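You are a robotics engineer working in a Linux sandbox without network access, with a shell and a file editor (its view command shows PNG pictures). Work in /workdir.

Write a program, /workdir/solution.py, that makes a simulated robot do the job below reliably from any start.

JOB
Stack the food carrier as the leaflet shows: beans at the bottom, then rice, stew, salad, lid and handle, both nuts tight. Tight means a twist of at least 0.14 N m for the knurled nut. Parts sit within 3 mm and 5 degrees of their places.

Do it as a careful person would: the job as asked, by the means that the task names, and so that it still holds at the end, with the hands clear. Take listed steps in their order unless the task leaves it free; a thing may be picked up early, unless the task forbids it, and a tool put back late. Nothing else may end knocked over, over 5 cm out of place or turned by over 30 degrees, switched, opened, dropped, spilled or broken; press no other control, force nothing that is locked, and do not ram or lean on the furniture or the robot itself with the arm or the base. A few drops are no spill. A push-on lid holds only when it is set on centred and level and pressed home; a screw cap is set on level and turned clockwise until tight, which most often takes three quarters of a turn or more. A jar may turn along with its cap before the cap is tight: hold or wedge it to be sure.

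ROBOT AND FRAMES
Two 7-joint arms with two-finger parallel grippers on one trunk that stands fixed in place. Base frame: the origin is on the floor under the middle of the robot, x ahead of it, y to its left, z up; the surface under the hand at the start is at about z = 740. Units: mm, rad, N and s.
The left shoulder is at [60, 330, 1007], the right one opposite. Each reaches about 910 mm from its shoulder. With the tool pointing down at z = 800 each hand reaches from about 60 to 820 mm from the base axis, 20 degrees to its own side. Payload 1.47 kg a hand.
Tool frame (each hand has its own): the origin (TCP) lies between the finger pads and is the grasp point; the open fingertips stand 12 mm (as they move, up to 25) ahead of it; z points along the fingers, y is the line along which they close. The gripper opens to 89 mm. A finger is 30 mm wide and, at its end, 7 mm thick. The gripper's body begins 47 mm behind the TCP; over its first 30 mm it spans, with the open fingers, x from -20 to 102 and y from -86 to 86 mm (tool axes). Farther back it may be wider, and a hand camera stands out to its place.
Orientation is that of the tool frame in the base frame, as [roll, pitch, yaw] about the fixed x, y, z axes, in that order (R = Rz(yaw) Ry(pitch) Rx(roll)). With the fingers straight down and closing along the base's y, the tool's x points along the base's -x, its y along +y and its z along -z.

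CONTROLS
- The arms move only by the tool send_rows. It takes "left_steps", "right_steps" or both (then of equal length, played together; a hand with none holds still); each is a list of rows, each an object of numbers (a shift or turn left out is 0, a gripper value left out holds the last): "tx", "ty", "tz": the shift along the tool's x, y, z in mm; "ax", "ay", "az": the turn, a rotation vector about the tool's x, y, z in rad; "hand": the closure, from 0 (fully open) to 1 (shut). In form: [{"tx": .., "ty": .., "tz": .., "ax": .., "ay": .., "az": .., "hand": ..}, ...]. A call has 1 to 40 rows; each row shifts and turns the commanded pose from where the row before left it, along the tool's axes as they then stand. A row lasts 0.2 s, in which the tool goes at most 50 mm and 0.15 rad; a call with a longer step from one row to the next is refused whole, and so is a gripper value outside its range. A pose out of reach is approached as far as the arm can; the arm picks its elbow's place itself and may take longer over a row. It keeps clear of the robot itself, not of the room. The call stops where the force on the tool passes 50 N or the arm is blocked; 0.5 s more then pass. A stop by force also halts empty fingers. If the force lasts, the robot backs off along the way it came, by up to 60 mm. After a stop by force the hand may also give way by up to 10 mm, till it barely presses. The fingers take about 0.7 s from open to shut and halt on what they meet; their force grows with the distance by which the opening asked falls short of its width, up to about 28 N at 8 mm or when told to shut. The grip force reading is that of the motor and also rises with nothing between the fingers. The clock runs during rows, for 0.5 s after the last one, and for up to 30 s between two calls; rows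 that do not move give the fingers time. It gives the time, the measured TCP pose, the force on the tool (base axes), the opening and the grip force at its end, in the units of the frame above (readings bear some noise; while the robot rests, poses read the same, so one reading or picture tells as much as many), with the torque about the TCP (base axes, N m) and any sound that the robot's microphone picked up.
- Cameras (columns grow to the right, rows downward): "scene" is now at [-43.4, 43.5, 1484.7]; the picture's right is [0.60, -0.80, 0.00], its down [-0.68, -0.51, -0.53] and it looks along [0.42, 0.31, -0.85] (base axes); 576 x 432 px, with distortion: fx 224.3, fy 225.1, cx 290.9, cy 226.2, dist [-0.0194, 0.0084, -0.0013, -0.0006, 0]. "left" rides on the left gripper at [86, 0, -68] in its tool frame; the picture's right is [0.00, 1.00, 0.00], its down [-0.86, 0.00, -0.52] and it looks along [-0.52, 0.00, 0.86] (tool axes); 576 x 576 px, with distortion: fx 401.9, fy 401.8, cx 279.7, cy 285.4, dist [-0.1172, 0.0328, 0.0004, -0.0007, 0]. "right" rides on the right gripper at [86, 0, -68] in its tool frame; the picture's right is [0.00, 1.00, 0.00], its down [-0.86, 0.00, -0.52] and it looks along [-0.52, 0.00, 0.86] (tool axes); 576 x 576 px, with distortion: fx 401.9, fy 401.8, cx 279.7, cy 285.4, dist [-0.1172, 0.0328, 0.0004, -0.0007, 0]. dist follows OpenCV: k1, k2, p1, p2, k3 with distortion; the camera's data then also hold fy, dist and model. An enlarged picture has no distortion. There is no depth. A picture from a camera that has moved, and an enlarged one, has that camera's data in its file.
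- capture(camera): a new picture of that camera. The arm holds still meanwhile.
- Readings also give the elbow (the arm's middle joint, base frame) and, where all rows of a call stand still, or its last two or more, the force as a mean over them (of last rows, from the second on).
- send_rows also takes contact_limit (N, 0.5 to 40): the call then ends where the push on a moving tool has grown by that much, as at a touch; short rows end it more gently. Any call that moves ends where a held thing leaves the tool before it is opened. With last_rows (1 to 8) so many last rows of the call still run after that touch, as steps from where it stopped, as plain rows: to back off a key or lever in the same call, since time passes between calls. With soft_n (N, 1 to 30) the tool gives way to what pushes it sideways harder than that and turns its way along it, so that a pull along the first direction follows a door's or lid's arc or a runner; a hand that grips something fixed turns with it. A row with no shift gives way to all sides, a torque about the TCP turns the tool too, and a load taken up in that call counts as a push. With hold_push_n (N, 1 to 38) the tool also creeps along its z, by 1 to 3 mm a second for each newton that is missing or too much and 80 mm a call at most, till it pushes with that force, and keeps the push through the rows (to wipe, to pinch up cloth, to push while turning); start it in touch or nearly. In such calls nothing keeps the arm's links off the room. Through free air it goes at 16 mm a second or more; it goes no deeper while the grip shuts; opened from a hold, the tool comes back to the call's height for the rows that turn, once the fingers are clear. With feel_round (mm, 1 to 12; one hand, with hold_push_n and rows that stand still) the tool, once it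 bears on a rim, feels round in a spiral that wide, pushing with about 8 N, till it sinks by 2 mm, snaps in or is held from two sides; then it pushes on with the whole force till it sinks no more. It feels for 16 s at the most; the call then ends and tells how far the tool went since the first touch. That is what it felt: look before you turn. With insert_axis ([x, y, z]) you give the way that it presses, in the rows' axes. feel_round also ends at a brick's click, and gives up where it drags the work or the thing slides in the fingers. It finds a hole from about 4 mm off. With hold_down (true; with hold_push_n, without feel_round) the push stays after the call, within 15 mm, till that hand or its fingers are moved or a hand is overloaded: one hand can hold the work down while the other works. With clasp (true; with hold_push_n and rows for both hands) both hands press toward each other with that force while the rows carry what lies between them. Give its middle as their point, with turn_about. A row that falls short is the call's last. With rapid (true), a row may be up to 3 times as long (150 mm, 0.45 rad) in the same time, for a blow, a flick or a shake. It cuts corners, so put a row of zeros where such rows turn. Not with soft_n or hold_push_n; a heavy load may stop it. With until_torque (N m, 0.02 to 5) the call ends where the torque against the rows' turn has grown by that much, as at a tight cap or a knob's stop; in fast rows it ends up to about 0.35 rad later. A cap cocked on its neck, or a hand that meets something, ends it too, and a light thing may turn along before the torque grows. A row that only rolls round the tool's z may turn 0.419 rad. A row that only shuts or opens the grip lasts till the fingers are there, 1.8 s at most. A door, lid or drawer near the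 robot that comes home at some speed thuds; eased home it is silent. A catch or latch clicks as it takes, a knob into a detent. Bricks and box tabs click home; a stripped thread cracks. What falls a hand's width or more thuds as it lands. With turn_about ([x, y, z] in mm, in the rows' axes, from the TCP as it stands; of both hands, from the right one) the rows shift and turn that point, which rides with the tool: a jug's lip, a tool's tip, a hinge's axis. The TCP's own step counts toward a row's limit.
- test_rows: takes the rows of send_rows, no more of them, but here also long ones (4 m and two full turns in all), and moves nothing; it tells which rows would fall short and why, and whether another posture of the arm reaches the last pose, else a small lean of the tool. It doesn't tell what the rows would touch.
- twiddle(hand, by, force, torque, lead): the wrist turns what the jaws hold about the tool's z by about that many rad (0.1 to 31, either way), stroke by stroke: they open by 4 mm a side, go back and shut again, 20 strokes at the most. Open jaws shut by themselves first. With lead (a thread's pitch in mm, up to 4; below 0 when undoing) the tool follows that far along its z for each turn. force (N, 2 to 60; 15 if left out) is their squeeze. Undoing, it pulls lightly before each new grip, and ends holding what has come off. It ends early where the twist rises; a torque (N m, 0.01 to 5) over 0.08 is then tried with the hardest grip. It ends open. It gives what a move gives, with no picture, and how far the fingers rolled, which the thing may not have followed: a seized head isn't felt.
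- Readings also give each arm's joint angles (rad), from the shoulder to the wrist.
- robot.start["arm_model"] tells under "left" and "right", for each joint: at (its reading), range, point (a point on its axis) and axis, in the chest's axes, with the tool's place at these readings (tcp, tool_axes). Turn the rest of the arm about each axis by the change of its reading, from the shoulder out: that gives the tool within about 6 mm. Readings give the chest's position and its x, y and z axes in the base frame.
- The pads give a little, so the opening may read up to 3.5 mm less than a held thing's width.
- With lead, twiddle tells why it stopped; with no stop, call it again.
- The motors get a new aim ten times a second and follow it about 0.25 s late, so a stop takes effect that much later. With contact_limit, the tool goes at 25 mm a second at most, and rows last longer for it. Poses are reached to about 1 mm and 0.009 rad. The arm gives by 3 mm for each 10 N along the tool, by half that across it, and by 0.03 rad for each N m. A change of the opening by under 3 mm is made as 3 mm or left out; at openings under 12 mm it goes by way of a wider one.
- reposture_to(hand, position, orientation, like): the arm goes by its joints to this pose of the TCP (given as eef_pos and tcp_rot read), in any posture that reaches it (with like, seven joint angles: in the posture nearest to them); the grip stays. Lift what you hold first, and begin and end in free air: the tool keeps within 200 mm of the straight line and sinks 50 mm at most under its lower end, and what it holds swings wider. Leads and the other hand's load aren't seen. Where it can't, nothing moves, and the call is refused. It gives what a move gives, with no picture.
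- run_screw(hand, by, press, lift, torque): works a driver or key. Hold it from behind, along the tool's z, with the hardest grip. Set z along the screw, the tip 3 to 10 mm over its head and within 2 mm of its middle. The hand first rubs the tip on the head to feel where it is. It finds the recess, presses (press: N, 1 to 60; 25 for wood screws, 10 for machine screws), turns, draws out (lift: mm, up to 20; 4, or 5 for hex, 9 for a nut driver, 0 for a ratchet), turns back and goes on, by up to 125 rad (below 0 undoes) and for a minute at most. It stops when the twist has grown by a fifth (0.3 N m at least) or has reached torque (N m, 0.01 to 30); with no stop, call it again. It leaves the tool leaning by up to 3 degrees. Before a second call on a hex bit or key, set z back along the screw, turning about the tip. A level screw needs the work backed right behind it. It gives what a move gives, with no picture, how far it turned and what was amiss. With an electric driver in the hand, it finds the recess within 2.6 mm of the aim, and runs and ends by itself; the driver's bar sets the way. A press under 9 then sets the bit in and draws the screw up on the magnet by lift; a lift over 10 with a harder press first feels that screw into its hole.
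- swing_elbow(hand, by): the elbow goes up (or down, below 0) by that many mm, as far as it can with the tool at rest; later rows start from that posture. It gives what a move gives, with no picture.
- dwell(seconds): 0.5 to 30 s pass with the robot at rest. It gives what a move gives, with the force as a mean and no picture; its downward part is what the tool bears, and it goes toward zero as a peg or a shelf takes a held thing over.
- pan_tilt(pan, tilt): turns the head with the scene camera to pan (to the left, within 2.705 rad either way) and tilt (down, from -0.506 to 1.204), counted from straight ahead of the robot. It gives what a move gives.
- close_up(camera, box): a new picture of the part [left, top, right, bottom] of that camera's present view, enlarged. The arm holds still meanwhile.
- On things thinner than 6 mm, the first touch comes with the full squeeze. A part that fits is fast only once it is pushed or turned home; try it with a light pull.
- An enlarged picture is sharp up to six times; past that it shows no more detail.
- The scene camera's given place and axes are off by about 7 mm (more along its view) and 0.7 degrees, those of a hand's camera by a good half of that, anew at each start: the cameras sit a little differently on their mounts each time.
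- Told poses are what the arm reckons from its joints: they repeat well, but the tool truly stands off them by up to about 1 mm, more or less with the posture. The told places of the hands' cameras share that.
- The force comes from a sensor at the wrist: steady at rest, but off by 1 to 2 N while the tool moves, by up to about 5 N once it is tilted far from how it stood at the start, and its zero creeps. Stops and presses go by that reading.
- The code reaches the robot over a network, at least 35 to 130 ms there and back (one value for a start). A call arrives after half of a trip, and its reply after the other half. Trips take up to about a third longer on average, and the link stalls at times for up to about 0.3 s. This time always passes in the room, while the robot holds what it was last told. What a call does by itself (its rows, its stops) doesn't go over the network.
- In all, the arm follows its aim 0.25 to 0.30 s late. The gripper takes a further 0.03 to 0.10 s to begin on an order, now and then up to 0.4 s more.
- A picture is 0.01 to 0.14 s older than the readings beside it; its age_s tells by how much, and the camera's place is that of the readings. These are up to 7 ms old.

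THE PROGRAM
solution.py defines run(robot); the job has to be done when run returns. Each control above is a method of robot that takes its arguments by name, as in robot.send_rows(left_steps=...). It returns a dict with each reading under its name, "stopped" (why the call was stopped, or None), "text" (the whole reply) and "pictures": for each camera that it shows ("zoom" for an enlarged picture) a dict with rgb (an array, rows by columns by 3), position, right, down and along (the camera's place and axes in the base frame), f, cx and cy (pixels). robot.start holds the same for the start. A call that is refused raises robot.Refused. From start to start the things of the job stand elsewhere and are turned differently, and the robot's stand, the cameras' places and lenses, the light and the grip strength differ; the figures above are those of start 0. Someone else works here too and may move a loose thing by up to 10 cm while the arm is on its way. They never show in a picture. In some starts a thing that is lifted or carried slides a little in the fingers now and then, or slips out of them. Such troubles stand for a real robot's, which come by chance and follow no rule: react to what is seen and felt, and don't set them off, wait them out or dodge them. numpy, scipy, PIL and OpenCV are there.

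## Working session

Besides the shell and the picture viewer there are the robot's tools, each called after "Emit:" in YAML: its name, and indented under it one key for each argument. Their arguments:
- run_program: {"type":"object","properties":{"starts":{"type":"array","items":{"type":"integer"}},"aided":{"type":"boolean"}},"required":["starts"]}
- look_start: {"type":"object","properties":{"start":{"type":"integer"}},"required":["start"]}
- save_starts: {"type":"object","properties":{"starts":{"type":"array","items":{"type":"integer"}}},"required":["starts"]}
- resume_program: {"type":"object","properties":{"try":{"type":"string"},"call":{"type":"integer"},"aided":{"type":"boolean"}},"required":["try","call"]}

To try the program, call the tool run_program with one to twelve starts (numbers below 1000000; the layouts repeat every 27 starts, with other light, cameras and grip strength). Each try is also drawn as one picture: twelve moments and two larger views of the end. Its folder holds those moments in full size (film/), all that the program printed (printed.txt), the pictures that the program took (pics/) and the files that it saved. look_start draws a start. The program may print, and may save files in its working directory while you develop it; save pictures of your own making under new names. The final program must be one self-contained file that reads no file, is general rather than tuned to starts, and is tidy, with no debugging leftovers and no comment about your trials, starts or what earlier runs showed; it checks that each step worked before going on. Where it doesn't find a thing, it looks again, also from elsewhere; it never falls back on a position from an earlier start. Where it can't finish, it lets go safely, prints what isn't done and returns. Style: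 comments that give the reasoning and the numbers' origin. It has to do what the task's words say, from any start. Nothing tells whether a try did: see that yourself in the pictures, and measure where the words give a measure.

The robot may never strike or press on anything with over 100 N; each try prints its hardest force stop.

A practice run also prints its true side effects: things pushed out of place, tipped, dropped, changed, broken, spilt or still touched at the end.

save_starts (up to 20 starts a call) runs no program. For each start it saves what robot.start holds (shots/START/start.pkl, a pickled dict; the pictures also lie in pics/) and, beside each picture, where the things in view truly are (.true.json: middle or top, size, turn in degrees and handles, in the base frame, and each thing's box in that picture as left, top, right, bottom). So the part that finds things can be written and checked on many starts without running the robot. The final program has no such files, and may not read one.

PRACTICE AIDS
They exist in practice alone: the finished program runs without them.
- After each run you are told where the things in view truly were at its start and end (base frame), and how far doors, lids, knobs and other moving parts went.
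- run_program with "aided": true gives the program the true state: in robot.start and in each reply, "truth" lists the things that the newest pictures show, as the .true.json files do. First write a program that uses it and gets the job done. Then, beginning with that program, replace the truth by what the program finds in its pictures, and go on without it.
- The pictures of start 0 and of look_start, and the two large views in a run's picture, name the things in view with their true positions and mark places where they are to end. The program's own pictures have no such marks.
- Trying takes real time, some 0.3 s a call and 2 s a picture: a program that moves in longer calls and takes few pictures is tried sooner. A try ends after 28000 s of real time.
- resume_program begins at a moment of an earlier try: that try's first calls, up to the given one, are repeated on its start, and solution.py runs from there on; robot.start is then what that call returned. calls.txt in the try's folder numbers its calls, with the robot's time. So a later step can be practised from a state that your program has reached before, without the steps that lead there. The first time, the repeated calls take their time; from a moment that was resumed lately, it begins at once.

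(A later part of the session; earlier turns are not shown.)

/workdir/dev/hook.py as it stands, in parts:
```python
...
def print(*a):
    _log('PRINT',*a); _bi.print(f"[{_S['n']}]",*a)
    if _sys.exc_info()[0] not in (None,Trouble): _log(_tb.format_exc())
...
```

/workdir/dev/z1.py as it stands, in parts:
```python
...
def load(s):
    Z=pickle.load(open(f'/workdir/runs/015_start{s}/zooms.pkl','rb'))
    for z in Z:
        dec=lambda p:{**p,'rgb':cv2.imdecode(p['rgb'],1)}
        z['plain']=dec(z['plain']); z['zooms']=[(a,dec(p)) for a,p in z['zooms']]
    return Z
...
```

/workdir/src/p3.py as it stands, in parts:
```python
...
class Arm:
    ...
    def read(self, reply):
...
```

Emit:
run_program:
  starts: [78,79,80,81,82,85,93,94,95,100]
  aided: true

```text
start 78: the program ran to its end; ended at 682 s after 462 calls; force stops 0; side effects: none; picture: runs/028_start78/film.png
truly, at the start (base frame, mm): carrier frame middle [701.0, 392.0, 843.0], turned -81.0 degrees; black bean pan middle [540.0, 26.0, 763.0], turned -115.0 degrees; white rice pan middle [720.0, 624.0, 763.0], turned -90.0 degrees; red stew pan middle [538.0, 635.0, 763.0], turned -122.0 degrees; green salad pan middle [728.0, 157.0, 763.0], turned -95.0 degrees; carrier lid middle [766.0, 840.0, 751.0], turned 110.0 degrees; carrying handle middle [557.0, 367.0, 764.0], turned -122.0 degrees; knurled nut middle [737.0, 37.0, 748.0], turned -95.0 degrees; knurled nut middle [696.0, -68.0, 748.0], turned -131.0 degrees
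truly, at the end (base frame, mm): carrier frame middle [702.0, 392.0, 843.0], turned -81.0 degrees; black bean pan middle [703.0, 393.0, 768.0], turned -81.0 degrees; white rice pan middle [702.0, 392.0, 808.0], turned -81.0 degrees; red stew pan middle [703.0, 393.0, 848.0], turned -81.0 degrees; green salad pan middle [702.0, 392.0, 888.0], turned -81.0 degrees; carrier lid middle [701.0, 392.0, 916.0], turned 34.0 degrees; carrying handle middle [702.0, 392.0, 952.0], turned -81.0 degrees; knurled nut middle [691.0, 463.0, 942.0], turned 32.0 degrees; knurled nut middle [713.0, 321.0, 942.0], turned -8.0 degrees
[462] The carrier is stacked and both nuts are tight.

start 79: the program ran to its end; ended at 750 s after 528 calls; force stops 0; side effects: none; picture: runs/028_start79/film.png
truly, at the start (base frame, mm): carrier frame middle [669.0, 315.0, 843.0], turned -8.0 degrees; black bean pan middle [541.0, 35.0, 763.0], turned -84.0 degrees; white rice pan middle [729.0, 544.0, 763.0], turned -89.0 degrees; red stew pan middle [588.0, 574.0, 763.0], turned 87.0 degrees; green salad pan middle [702.0, 129.0, 763.0], turned 91.0 degrees; carrier lid middle [751.0, 796.0, 751.0], turned 23.0 degrees; carrying handle middle [496.0, 303.0, 764.0], turned -91.0 degrees; knurled nut middle [650.0, -35.0, 748.0], turned -127.0 degrees; knurled nut middle [764.0, -21.0, 748.0], turned 143.0 degrees
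truly, at the end (base frame, mm): carrier frame middle [659.0, 315.0, 843.0], turned -7.0 degrees; black bean pan middle [657.0, 315.0, 768.0], turned -7.0 degrees; white rice pan middle [658.0, 315.0, 808.0], turned -7.0 degrees; red stew pan middle [658.0, 315.0, 848.0], turned -7.0 degrees; green salad pan middle [660.0, 316.0, 888.0], turned 172.0 degrees; carrier lid middle [659.0, 315.0, 916.0], turned -46.0 degrees; carrying handle middle [658.0, 316.0, 952.0], turned -7.0 degrees; knurled nut middle [730.0, 306.0, 942.0], turned -98.0 degrees; knurled nut middle [587.0, 324.0, 942.0], turned 168.0 degrees
[88] stew: stopped in row 12 (left hand): the held thing left the tool
[170] lid: stopped in row 14 (left hand): the held thing left the tool
[189] lid: stopped in row 9 (left hand): the held thing left the tool
[208] lid: stopped in row 4 (left hand): the held thing left the tool
[279] nut 1: the arm doesn't get to its aim
[528] The carrier is stacked and both nuts are tight.

start 80: the program ran to its end; ended at 626 s after 449 calls; force stops 0; side effects: none; picture: runs/028_start80/film.png
truly, at the start (base frame, mm): carrier frame middle [486.0, 554.0, 843.0], turned -95.0 degrees; black bean pan middle [421.0, 323.0, 763.0], turned -13.0 degrees; white rice pan middle [528.0, 748.0, 763.0], turned -92.0 degrees; red stew pan middle [371.0, 765.0, 763.0], turned -89.0 degrees; green salad pan middle [662.0, 238.0, 763.0], turned 76.0 degrees; carrier lid middle [441.0, 996.0, 751.0], turned 133.0 degrees; carrying handle middle [354.0, 502.0, 764.0], turned -103.0 degrees; knurled nut middle [458.0, 203.0, 748.0], turned 56.0 degrees; knurled nut middle [593.0, 88.0, 748.0], turned -105.0 degrees; food carrier leaflet middle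 [726.0, 604.0, 873.0], turned -89.0 degrees
truly, at the end (base frame, mm): carrier frame middle [486.0, 554.0, 843.0], turned -96.0 degrees; black bean pan middle [486.0, 553.0, 768.0], turned 84.0 degrees; white rice pan middle [486.0, 554.0, 808.0], turned 84.0 degrees; red stew pan middle [487.0, 554.0, 848.0], turned -96.0 degrees; green salad pan middle [487.0, 555.0, 888.0], turned 84.0 degrees; carrier lid middle [487.0, 556.0, 916.0], turned 105.0 degrees; carrying handle middle [487.0, 554.0, 952.0], turned -96.0 degrees; knurled nut middle [478.0, 483.0, 942.0], turned 94.0 degrees; knurled nut middle [494.0, 626.0, 942.0], turned -47.0 degrees
[155] lid: it isn't where it was
[198] handle: stopped in row 5 (left hand): the held thing left the tool
[449] The carrier is stacked and both nuts are tight.

start 81: the program ran to its end; ended at 689 s after 469 calls; force stops 0; side effects: none; picture: runs/028_start81/film.png
truly, at the start (base frame, mm): carrier frame middle [669.0, 446.0, 843.0], turned -78.0 degrees; black bean pan middle [467.0, 199.0, 763.0], turned 95.0 degrees; white rice pan middle [668.0, 672.0, 763.0], turned -77.0 degrees; red stew pan middle [485.0, 685.0, 763.0], turned -89.0 degrees; green salad pan middle [657.0, 195.0, 763.0], turned -102.0 degrees; carrier lid middle [518.0, 860.0, 751.0], turned 179.0 degrees; carrying handle middle [520.0, 471.0, 764.0], turned 98.0 degrees; knurled nut middle [566.0, 64.0, 748.0], turned -106.0 degrees; knurled nut middle [640.0, 27.0, 748.0], turned -41.0 degrees
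truly, at the end (base frame, mm): carrier frame middle [667.0, 446.0, 843.0], turned -77.0 degrees; black bean pan middle [666.0, 447.0, 768.0], turned 103.0 degrees; white rice pan middle [667.0, 446.0, 808.0], turned -77.0 degrees; red stew pan middle [668.0, 446.0, 848.0], turned -77.0 degrees; green salad pan middle [666.0, 446.0, 888.0], turned -76.0 degrees; carrier lid middle [665.0, 446.0, 916.0], turned 94.0 degrees; carrying handle middle [666.0, 446.0, 952.0], turned 103.0 degrees; knurled nut middle [683.0, 376.0, 942.0], turned -74.0 degrees; knurled nut middle [650.0, 516.0, 942.0], turned 5.0 degrees
[149] lid: stopped in row 6 (left hand): the held thing left the tool
[192] handle: stopped in row 5 (left hand): the held thing left the tool
[210] handle: it has slid in the fingers
[469] The carrier is stacked and both nuts are tight.

start 82: the program ran to its end; ended at 590 s after 431 calls; force stops 0; side effects: none; picture: runs/028_start82/film.png
truly, at the start (base frame, mm): carrier frame middle [589.0, 483.0, 843.0], turned -84.0 degrees; black bean pan middle [451.0, 183.0, 763.0], turned -79.0 degrees; white rice pan middle [614.0, 708.0, 763.0], turned -92.0 degrees; red stew pan middle [430.0, 711.0, 763.0], turned 123.0 degrees; green salad pan middle [634.0, 28.0, 763.0], turned 85.0 degrees; carrier lid middle [618.0, 933.0, 751.0], turned 154.0 degrees; carrying handle middle [459.0, 466.0, 764.0], turned -108.0 degrees; knurled nut middle [562.0, 344.0, 748.0], turned 22.0 degrees; knurled nut middle [630.0, 208.0, 748.0], turned 104.0 degrees; food carrier leaflet middle [807.0, 488.0, 873.0], turned -88.0 degrees
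truly, at the end (base frame, mm): carrier frame middle [589.0, 483.0, 843.0], turned -83.0 degrees; black bean pan middle [590.0, 484.0, 768.0], turned -83.0 degrees; white rice pan middle [590.0, 482.0, 808.0], turned -83.0 degrees; red stew pan middle [590.0, 483.0, 848.0], turned 97.0 degrees; green salad pan middle [590.0, 483.0, 888.0], turned 97.0 degrees; carrier lid middle [591.0, 484.0, 916.0], turned 169.0 degrees; carrying handle middle [590.0, 483.0, 952.0], turned -83.0 degrees; knurled nut middle [597.0, 411.0, 942.0], turned 124.0 degrees
[431] The carrier is stacked and both nuts are tight.

start 85: the program ran to its end; ended at 681 s after 456 calls; force stops 0; side effects: none; picture: runs/028_start85/film.png
truly, at the start (base frame, mm): carrier frame middle [636.0, 413.0, 843.0], turned -99.0 degrees; black bean pan middle [476.0, 188.0, 763.0], turned -85.0 degrees; white rice pan middle [668.0, 658.0, 763.0], turned -87.0 degrees; red stew pan middle [520.0, 675.0, 763.0], turned 86.0 degrees; green salad pan middle [673.0, 205.0, 763.0], turned -100.0 degrees; carrier lid middle [650.0, 873.0, 751.0], turned 25.0 degrees; carrying handle middle [483.0, 402.0, 764.0], turned 49.0 degrees; knurled nut middle [676.0, 63.0, 748.0], turned 18.0 degrees; knurled nut middle [813.0, 8.0, 748.0], turned -130.0 degrees
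truly, at the end (base frame, mm): carrier frame middle [636.0, 413.0, 843.0], turned -100.0 degrees; black bean pan middle [635.0, 413.0, 768.0], turned -100.0 degrees; white rice pan middle [636.0, 413.0, 808.0], turned -100.0 degrees; red stew pan middle [636.0, 413.0, 848.0], turned 80.0 degrees; green salad pan middle [636.0, 414.0, 888.0], turned 80.0 degrees; carrier lid middle [637.0, 414.0, 916.0], turned -56.0 degrees; carrying handle middle [636.0, 413.0, 952.0], turned 80.0 degrees; knurled nut middle [648.0, 484.0, 942.0], turned 57.0 degrees; knurled nut middle [623.0, 342.0, 942.0], turned -105.0 degrees
[87] stew: stopped in row 7 (left hand): the held thing left the tool
[456] The carrier is stacked and both nuts are tight.

start 93: the program ran to its end; ended at 702 s after 487 calls; force stops 0; side effects: none; picture: runs/028_start93/film.png
truly, at the start (base frame, mm): carrier frame middle [710.0, 313.0, 843.0], turned 110.0 degrees; black bean pan middle [535.0, 132.0, 763.0], turned -97.0 degrees; white rice pan middle [714.0, 542.0, 763.0], turned -77.0 degrees; red stew pan middle [543.0, 621.0, 763.0], turned -86.0 degrees; green salad pan middle [694.0, 109.0, 763.0], turned -92.0 degrees; carrier lid middle [730.0, 743.0, 751.0], turned 24.0 degrees; carrying handle middle [550.0, 369.0, 764.0], turned -117.0 degrees; knurled nut middle [682.0, -14.0, 748.0], turned 66.0 degrees; knurled nut middle [763.0, -52.0, 748.0], turned 43.0 degrees
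truly, at the end (base frame, mm): carrier frame middle [702.0, 314.0, 843.0], turned 109.0 degrees; black bean pan middle [700.0, 314.0, 768.0], turned -71.0 degrees; white rice pan middle [701.0, 313.0, 808.0], turned -71.0 degrees; red stew pan middle [703.0, 314.0, 848.0], turned 109.0 degrees; green salad pan middle [702.0, 314.0, 888.0], turned -70.0 degrees; carrier lid middle [702.0, 314.0, 916.0], turned -59.0 degrees; carrying handle middle [702.0, 315.0, 952.0], turned -70.0 degrees; knurled nut middle [678.0, 382.0, 942.0], turned 100.0 degrees; knurled nut middle [726.0, 246.0, 942.0], turned 19.0 degrees
[54] rice: it isn't where it was
[160] lid: stopped in row 7 (left hand): the held thing left the tool
[178] lid: it has slid in the fingers
[487] The carrier is stacked and both nuts are tight.

start 94: the program ran to its end; ended at 688 s after 472 calls; force stops 0; side effects: none; picture: runs/028_start94/film.png
truly, at the start (base frame, mm): carrier frame middle [683.0, 377.0, 843.0], turned -2.0 degrees; black bean pan middle [545.0, 134.0, 763.0], turned 80.0 degrees; white rice pan middle [723.0, 588.0, 763.0], turned -86.0 degrees; red stew pan middle [545.0, 601.0, 763.0], turned 87.0 degrees; green salad pan middle [714.0, 192.0, 763.0], turned 85.0 degrees; carrier lid middle [684.0, 854.0, 751.0], turned -43.0 degrees; carrying handle middle [517.0, 373.0, 764.0], turned -79.0 degrees; knurled nut middle [656.0, 68.0, 748.0], turned -174.0 degrees; knurled nut middle [681.0, -39.0, 748.0], turned -3.0 degrees
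truly, at the end (base frame, mm): carrier frame middle [659.0, 374.0, 843.0], turned -3.0 degrees; black bean pan middle [658.0, 374.0, 768.0], turned 177.0 degrees; white rice pan middle [658.0, 374.0, 808.0], turned 177.0 degrees; red stew pan middle [659.0, 373.0, 848.0], turned -3.0 degrees; green salad pan middle [660.0, 374.0, 888.0], turned 177.0 degrees; carrier lid middle [659.0, 375.0, 916.0], turned -79.0 degrees; carrying handle middle [659.0, 373.0, 952.0], turned -3.0 degrees; knurled nut middle [731.0, 370.0, 942.0], turned -140.0 degrees; knurled nut middle [587.0, 378.0, 942.0], turned 32.0 degrees
[31] beans: stopped in row 6 (left hand): the held thing left the tool
[472] The carrier is stacked and both nuts are tight.

start 95: the program ran to its end; ended at 693 s after 485 calls; force stops 0; side effects: none; picture: runs/028_start95/film.png
truly, at the start (base frame, mm): carrier frame middle [678.0, 321.0, 843.0], turned -95.0 degrees; black bean pan middle [540.0, 10.0, 763.0], turned 111.0 degrees; white rice pan middle [735.0, 525.0, 763.0], turned -91.0 degrees; red stew pan middle [573.0, 564.0, 763.0], turned -86.0 degrees; green salad pan middle [728.0, 91.0, 763.0], turned -90.0 degrees; carrier lid middle [609.0, 805.0, 751.0], turned -161.0 degrees; carrying handle middle [517.0, 320.0, 764.0], turned -87.0 degrees; knurled nut middle [719.0, -165.0, 748.0], turned 29.0 degrees; knurled nut middle [860.0, 39.0, 748.0], turned -159.0 degrees
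truly, at the end (base frame, mm): carrier frame middle [678.0, 320.0, 843.0], turned -95.0 degrees; black bean pan middle [678.0, 320.0, 768.0], turned 85.0 degrees; white rice pan middle [680.0, 320.0, 808.0], turned -95.0 degrees; red stew pan middle [680.0, 320.0, 848.0], turned -96.0 degrees; green salad pan middle [680.0, 321.0, 888.0], turned -95.0 degrees; carrier lid middle [681.0, 321.0, 917.0], turned 112.0 degrees; carrying handle middle [678.0, 319.0, 952.0], turned 85.0 degrees; knurled nut middle [671.0, 249.0, 942.0], turned 58.0 degrees; knurled nut middle [685.0, 392.0, 942.0], turned -105.0 degrees
[58] rice: stopped in row 14 (left hand): the held thing left the tool
[124] salad: it isn't where it was
[170] lid: stopped in row 5 (left hand): the held thing left the tool
[485] The carrier is stacked and both nuts are tight.

start 100: the program ran to its end; ended at 651 s after 473 calls; force stops 0; side effects: none; picture: runs/028_start100/film.png
truly, at the start (base frame, mm): carrier frame middle [695.0, 331.0, 843.0], turned -57.0 degrees; black bean pan middle [573.0, 65.0, 763.0], turned -89.0 degrees; white rice pan middle [724.0, 539.0, 763.0], turned -89.0 degrees; red stew pan middle [535.0, 665.0, 763.0], turned 46.0 degrees; green salad pan middle [714.0, 107.0, 763.0], turned -84.0 degrees; carrier lid middle [800.0, 759.0, 751.0], turned 35.0 degrees; carrying handle middle [540.0, 396.0, 764.0], turned -103.0 degrees; knurled nut middle [659.0, -66.0, 748.0], turned 153.0 degrees; knurled nut middle [814.0, -58.0, 748.0], turned 133.0 degrees
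truly, at the end (base frame, mm): carrier frame middle [692.0, 332.0, 843.0], turned -56.0 degrees; black bean pan middle [691.0, 332.0, 768.0], turned -56.0 degrees; white rice pan middle [693.0, 332.0, 808.0], turned -56.0 degrees; red stew pan middle [692.0, 333.0, 848.0], turned -57.0 degrees; green salad pan middle [692.0, 333.0, 888.0], turned -56.0 degrees; carrier lid middle [692.0, 333.0, 916.0], turned -34.0 degrees; carrying handle middle [692.0, 332.0, 952.0], turned 124.0 degrees; knurled nut middle [732.0, 272.0, 942.0], turned -178.0 degrees; knurled nut middle [652.0, 392.0, 942.0], turned 121.0 degrees
truly, parts that move: can flattener lever turns from 0 (shut) to 78 (open) degrees: -0 at the start, -0 to -0 on the way, -0 at the end
[158] lid: it isn't where it was
[473] The carrier is stacked and both nuts are tight.
```

```bash
cd /workdir; python3 -c "
import json;d=json.load(open('shots/3/pics/000_scene.true.json'));print(str(d)[:500])"; python3 - <<'E'
import re,glob,numpy as np
for f in sorted(glob.glob('/workdir/runs/02[48]_start*/log.txt')):
    o=[]
    for m in re.finditer(r'>> inspect (\w+)(?:(?!>> inspect).)*?rel \[(.*?)\]',open(f).read(),re.S):
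        if m[1]!='nut': v=np.array(m[2].split(),float); o.append(f"{m[1][:2]}({v[0]:+.1f},{v[1]:+.1f})")
    print(f.split('/')[3][9:],*o)
E
grep truth runs/028_start95/log.txt | grep -o "^.\{12\}\|\(frame\|beans\|rice\|stew\|salad\|lid\)([^)]*)" | tr '\n' ' ' | sed 's/\[/\n[/g; s/,t0//g' | awk '{k=$0; sub(/^[^]]*\]/,"",k); if(k!=p) print; p=k}' | awk -F'[][ ]+' '$2>140' | cut -c1-170 | tail -22
```

```text
{'time_s': 0.0, 'things': [{'name': 'carrier frame', 'centre': [660.0, 397.0, 843.0], 'size': [170.0, 120.0, 206.0], 'yaw': -83.0, 'tilt': 0, 'foot_top_z': [740.0, 945.0], 'box': [240, 211, 281, 262]}, {'name': 'black bean pan', 'centre': [543.0, 154.0, 763.0], 'size': [170.0, 116.0, 46.0], 'yaw': -173.0, 'tilt': 0, 'foot_top_z': [740.0, 786.0], 'box': [292, 265, 324, 303]}, {'name': 'white rice pan', 'centre': [711.0, 623.0, 763.0], 'size': [170.0, 116.0, 46.0], 'yaw': -87.0, 'tilt': 0, 'foot_t
69 be(-0.7,-1.4) ri(-0.7,-1.1) st(-0.1,-1.2) sa(-0.2,-1.3) li(+0.1,-1.8) ha(+0.3,+0.2)
70 be(+0.2,-0.3) ri(-0.8,-0.6) st(-0.3,-0.5) sa(+0.1,-0.1) li(+0.5,-0.4) ha(+0.5,-0.3)
71 be(-0.4,-0.2) ri(+0.1,-0.1) st(+0.5,-0.8) sa(-0.7,-0.8) li(-0.4,-0.6) ha(+0.5,+0.2)
72 be(+1.6,-0.4) ri(-0.1,-0.9) st(+0.3,-0.5) sa(+0.2,-0.1) li(+0.2,-0.7) ha(+0.5,-0.5)
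73 be(+0.9,+1.2) ri(+0.0,-0.3) st(-0.0,+0.5) sa(-0.4,+0.1) li(+0.1,+0.5) ha(-0.3,+0.5)
74 be(+0.6,-1.2) ri(+0.7,+0.1) st(+0.5,-1.7) sa(-0.2,-0.7) li(-0.1,-0.5) ha(+0.4,+0.6)
75 be(-1.4,+0.5) ri(+1.4,-0.1) st(+0.4,+0.5) sa(-0.5,+0.2) li(-1.0,+0.8) ha(-0.2,-0.3)
76 be(+0.1,-0.6) ri(-0.4,-0.9) st(-0.5,-0.2) sa(-0.4,-0.3) li(-0.6,-0.9) ha(-0.3,+0.6)
77 be(+0.2,-1.3) ri(+0.6,+0.3) st(-0.3,-0.5) sa(-0.1,-0.1) li(-0.5,-1.3) ha(-0.2,-0.1)
100 be(+1.6,+0.7) ri(-0.0,-1.6) st(+1.1,-0.8) sa(+0.2,-0.4) li(+1.0,-0.9) ha(+0.5,+1.1)
78 be(+0.7,-0.8) ri(+0.5,+0.2) st(+0.6,-0.3) sa(+0.4,-0.2) li(+1.0,+0.5) ha(+0.1,-0.2)
79 be(+1.5,-0.3) ri(+0.8,-0.4) st(+0.7,-0.3) sa(-0.6,-0.8) li(-0.0,-0.1) ha(+0.2,-0.3)
80 be(-0.5,-0.1) ri(+0.1,-0.6) st(+0.5,-1.5) sa(+0.9,-0.9) li(+1.4,-1.3) ha(+0.6,-0.7)
81 be(+1.1,+0.0) ri(-0.2,-0.5) st(-0.4,-0.9) sa(-0.2,+0.4) li(+0.3,+1.1) ha(-0.9,+0.1)
82 be(+0.9,-1.3) ri(-0.8,-1.6) st(+0.0,-1.6) sa(+0.3,-1.0) li(+0.3,-2.3) ha(-0.2,-0.5)
85 be(+0.3,+0.4) ri(+0.1,-0.2) st(+0.5,-0.1) sa(+0.6,-0.5) li(+1.2,-0.7) ha(+0.0,-0.6)
93 be(+1.1,+1.2) ri(-0.2,+1.0) st(+0.0,-1.1) sa(-0.4,-0.2) li(-0.2,+0.3) ha(+0.6,-0.5)
94 be(+1.7,-0.9) ri(+1.6,-0.5) st(+0.4,+0.4) sa(-0.5,-0.9) li(+0.1,-0.8) ha(-0.3,+0.9)
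95 be(-1.1,+1.6) ri(-0.2,-2.3) st(-0.3,-2.1) sa(+0.4,-2.2) li(+1.0,-2.9) ha(+0.0,-0.9)
[195   292]  frame(678,320,740,y-95) beans(678,320,745,y86) rice(680,320,783,y-95,t2) stew(680,320,823,y-95,t2) salad(680,320,863,y-95,t2) lid(680,320,917,y113) 
[200   300]  frame(678,320,740,y-95) beans(678,320,745,y86) rice(680,320,783,y-95,t2) stew(680,320,823,y-95,t2) salad(680,321,863,y-95,t2) lid(681,321,904,y113,t2) 
[226   334]  frame(678,320,740,y-95) beans(678,320,745,y86) rice(680,320,783,y-95,t2) stew(680,320,823,y-95,t2) salad(680,321,863,y-95,t2) lid(681,321,903,y113,t2) 
[270   392]  frame(678,320,740,y-95) beans(678,320,745,y86) rice(680,320,783,y-94,t2) stew(680,320,823,y-95,t2) salad(680,321,863,y-95,t2) lid(681,321,904,y113,t2) 
[286   411]  frame(678,320,740,y-95) beans(678,320,745,y86) rice(680,320,783,y-94,t2) stew(680,320,823,y-95,t2) salad(680,321,863,y-94,t2) lid(681,321,903,y113,t2) 
[293   421]  frame(678,321,740,y-95) beans(678,320,745,y85) rice(680,320,783,y-95,t2) stew(680,320,823,y-95,t2) salad(680,321,863,y-95,t2) lid(681,321,903,y113,t2) 
[300   430]  frame(678,321,740,y-95) beans(678,320,745,y86) rice(680,320,783,y-94,t2) stew(680,320,823,y-95,t2) salad(680,321,863,y-94,t2) lid(680,321,904,y113,t2) 
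[307   442]  frame(678,321,740,y-95) beans(678,320,745,y86) rice(680,320,783,y-95,t2) stew(679,320,823,y-95,t2) salad(680,321,863,y-95,t2) lid(680,321,904,y113,t2) 
[314   452]  frame(678,321,740,y-95) beans(678,320,745,y85) rice(680,320,783,y-95,t2) stew(680,320,823,y-95,t2) salad(680,321,863,y-95,t2) lid(680,321,904,y113,t2) 
[328   471]  frame(678,321,740,y-95) beans(678,320,745,y86) rice(680,321,783,y-94,t2) stew(679,320,823,y-95,t2) salad(680,321,863,y-94,t2) lid(680,321,904,y113,t2) 
[336   488]  frame(678,321,740,y-95) beans(678,320,745,y85) rice(680,321,783,y-95,t2) stew(679,321,823,y-95,t2) salad(680,321,863,y-95,t2) lid(680,322,904,y113,t2) 
[343   498]  frame(678,321,740,y-95) beans(678,320,745,y86) rice(680,321,783,y-95,t2) stew(679,321,823,y-95,t2) salad(680,321,863,y-94,t2) lid(680,322,903,y113,t2) 
[359   515]  frame(678,321,740,y-95) beans(678,321,745,y85) rice(680,321,783,y-95,t2) stew(679,321,823,y-95,t2) salad(680,321,863,y-95,t2) lid(680,322,904,y113,t2) 
[398   564]  frame(678,321,740,y-95) beans(678,320,745,y85) rice(680,320,783,y-95,t2) stew(679,320,823,y-95,t2) salad(680,321,863,y-95,t2) lid(680,321,903,y113,t2) 
[413   584]  frame(678,321,740,y-95) beans(678,320,745,y85) rice(680,320,783,y-95,t2) stew(679,320,823,y-95,t2) salad(680,321,863,y-95,t2) lid(680,321,903,y112,t2) 
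[420   595]  frame(678,321,740,y-95) beans(678,320,745,y85) rice(680,320,783,y-95,t2) stew(679,320,823,y-96,t2) salad(679,321,863,y-95,t2) lid(680,321,903,y112,t2) 
[427   605]  frame(678,321,740,y-95) beans(678,320,745,y85) rice(680,320,783,y-95,t2) stew(679,320,823,y-96,t2) salad(680,321,863,y-95,t2) lid(680,321,903,y112,t2) 
[434   615]  frame(678,320,740,y-95) beans(678,320,745,y85) rice(680,320,783,y-95,t2) stew(679,320,823,y-96,t2) salad(680,321,863,y-95,t2) lid(680,321,903,y112,t2) 
[448   635]  frame(678,320,740,y-96) beans(678,320,745,y85) rice(680,320,783,y-95,t2) stew(679,320,823,y-96,t2) salad(680,321,864,y-95,t2) lid(680,321,903,y112,t2) 
[455   646]  frame(678,320,740,y-96) beans(678,320,745,y85) rice(680,320,784,y-95,t2) stew(679,320,824,y-96,t2) salad(680,321,864,y-96,t2) lid(680,321,904,y112,t2) 
[463   667]  frame(678,320,740,y-95) beans(677,320,745,y85) rice(680,320,784,y-95,t1) stew(679,320,824,y-96,t1) salad(680,321,864,y-95,t1) lid(680,321,904,y112,t1) 
[470   677]  frame(678,320,740,y-95) beans(678,320,745,y85) rice(680,320,784,y-95,t1) stew(679,320,824,y-96,t1) salad(680,321,864,y-95,t1) lid(681,321,904,y112,t1) 
```

```bash
cd /workdir && ls && wc -l src/*
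```

```text
build.sh
dev
mont.py
pics
runs
shots
solution.py
src
src_v1
src_v2
src_v3
start0
tab.py
tab2.py
  397 src/p1.py
  521 src/p2.py
  225 src/p3.py
  809 src/p4.py
 1952 total
```

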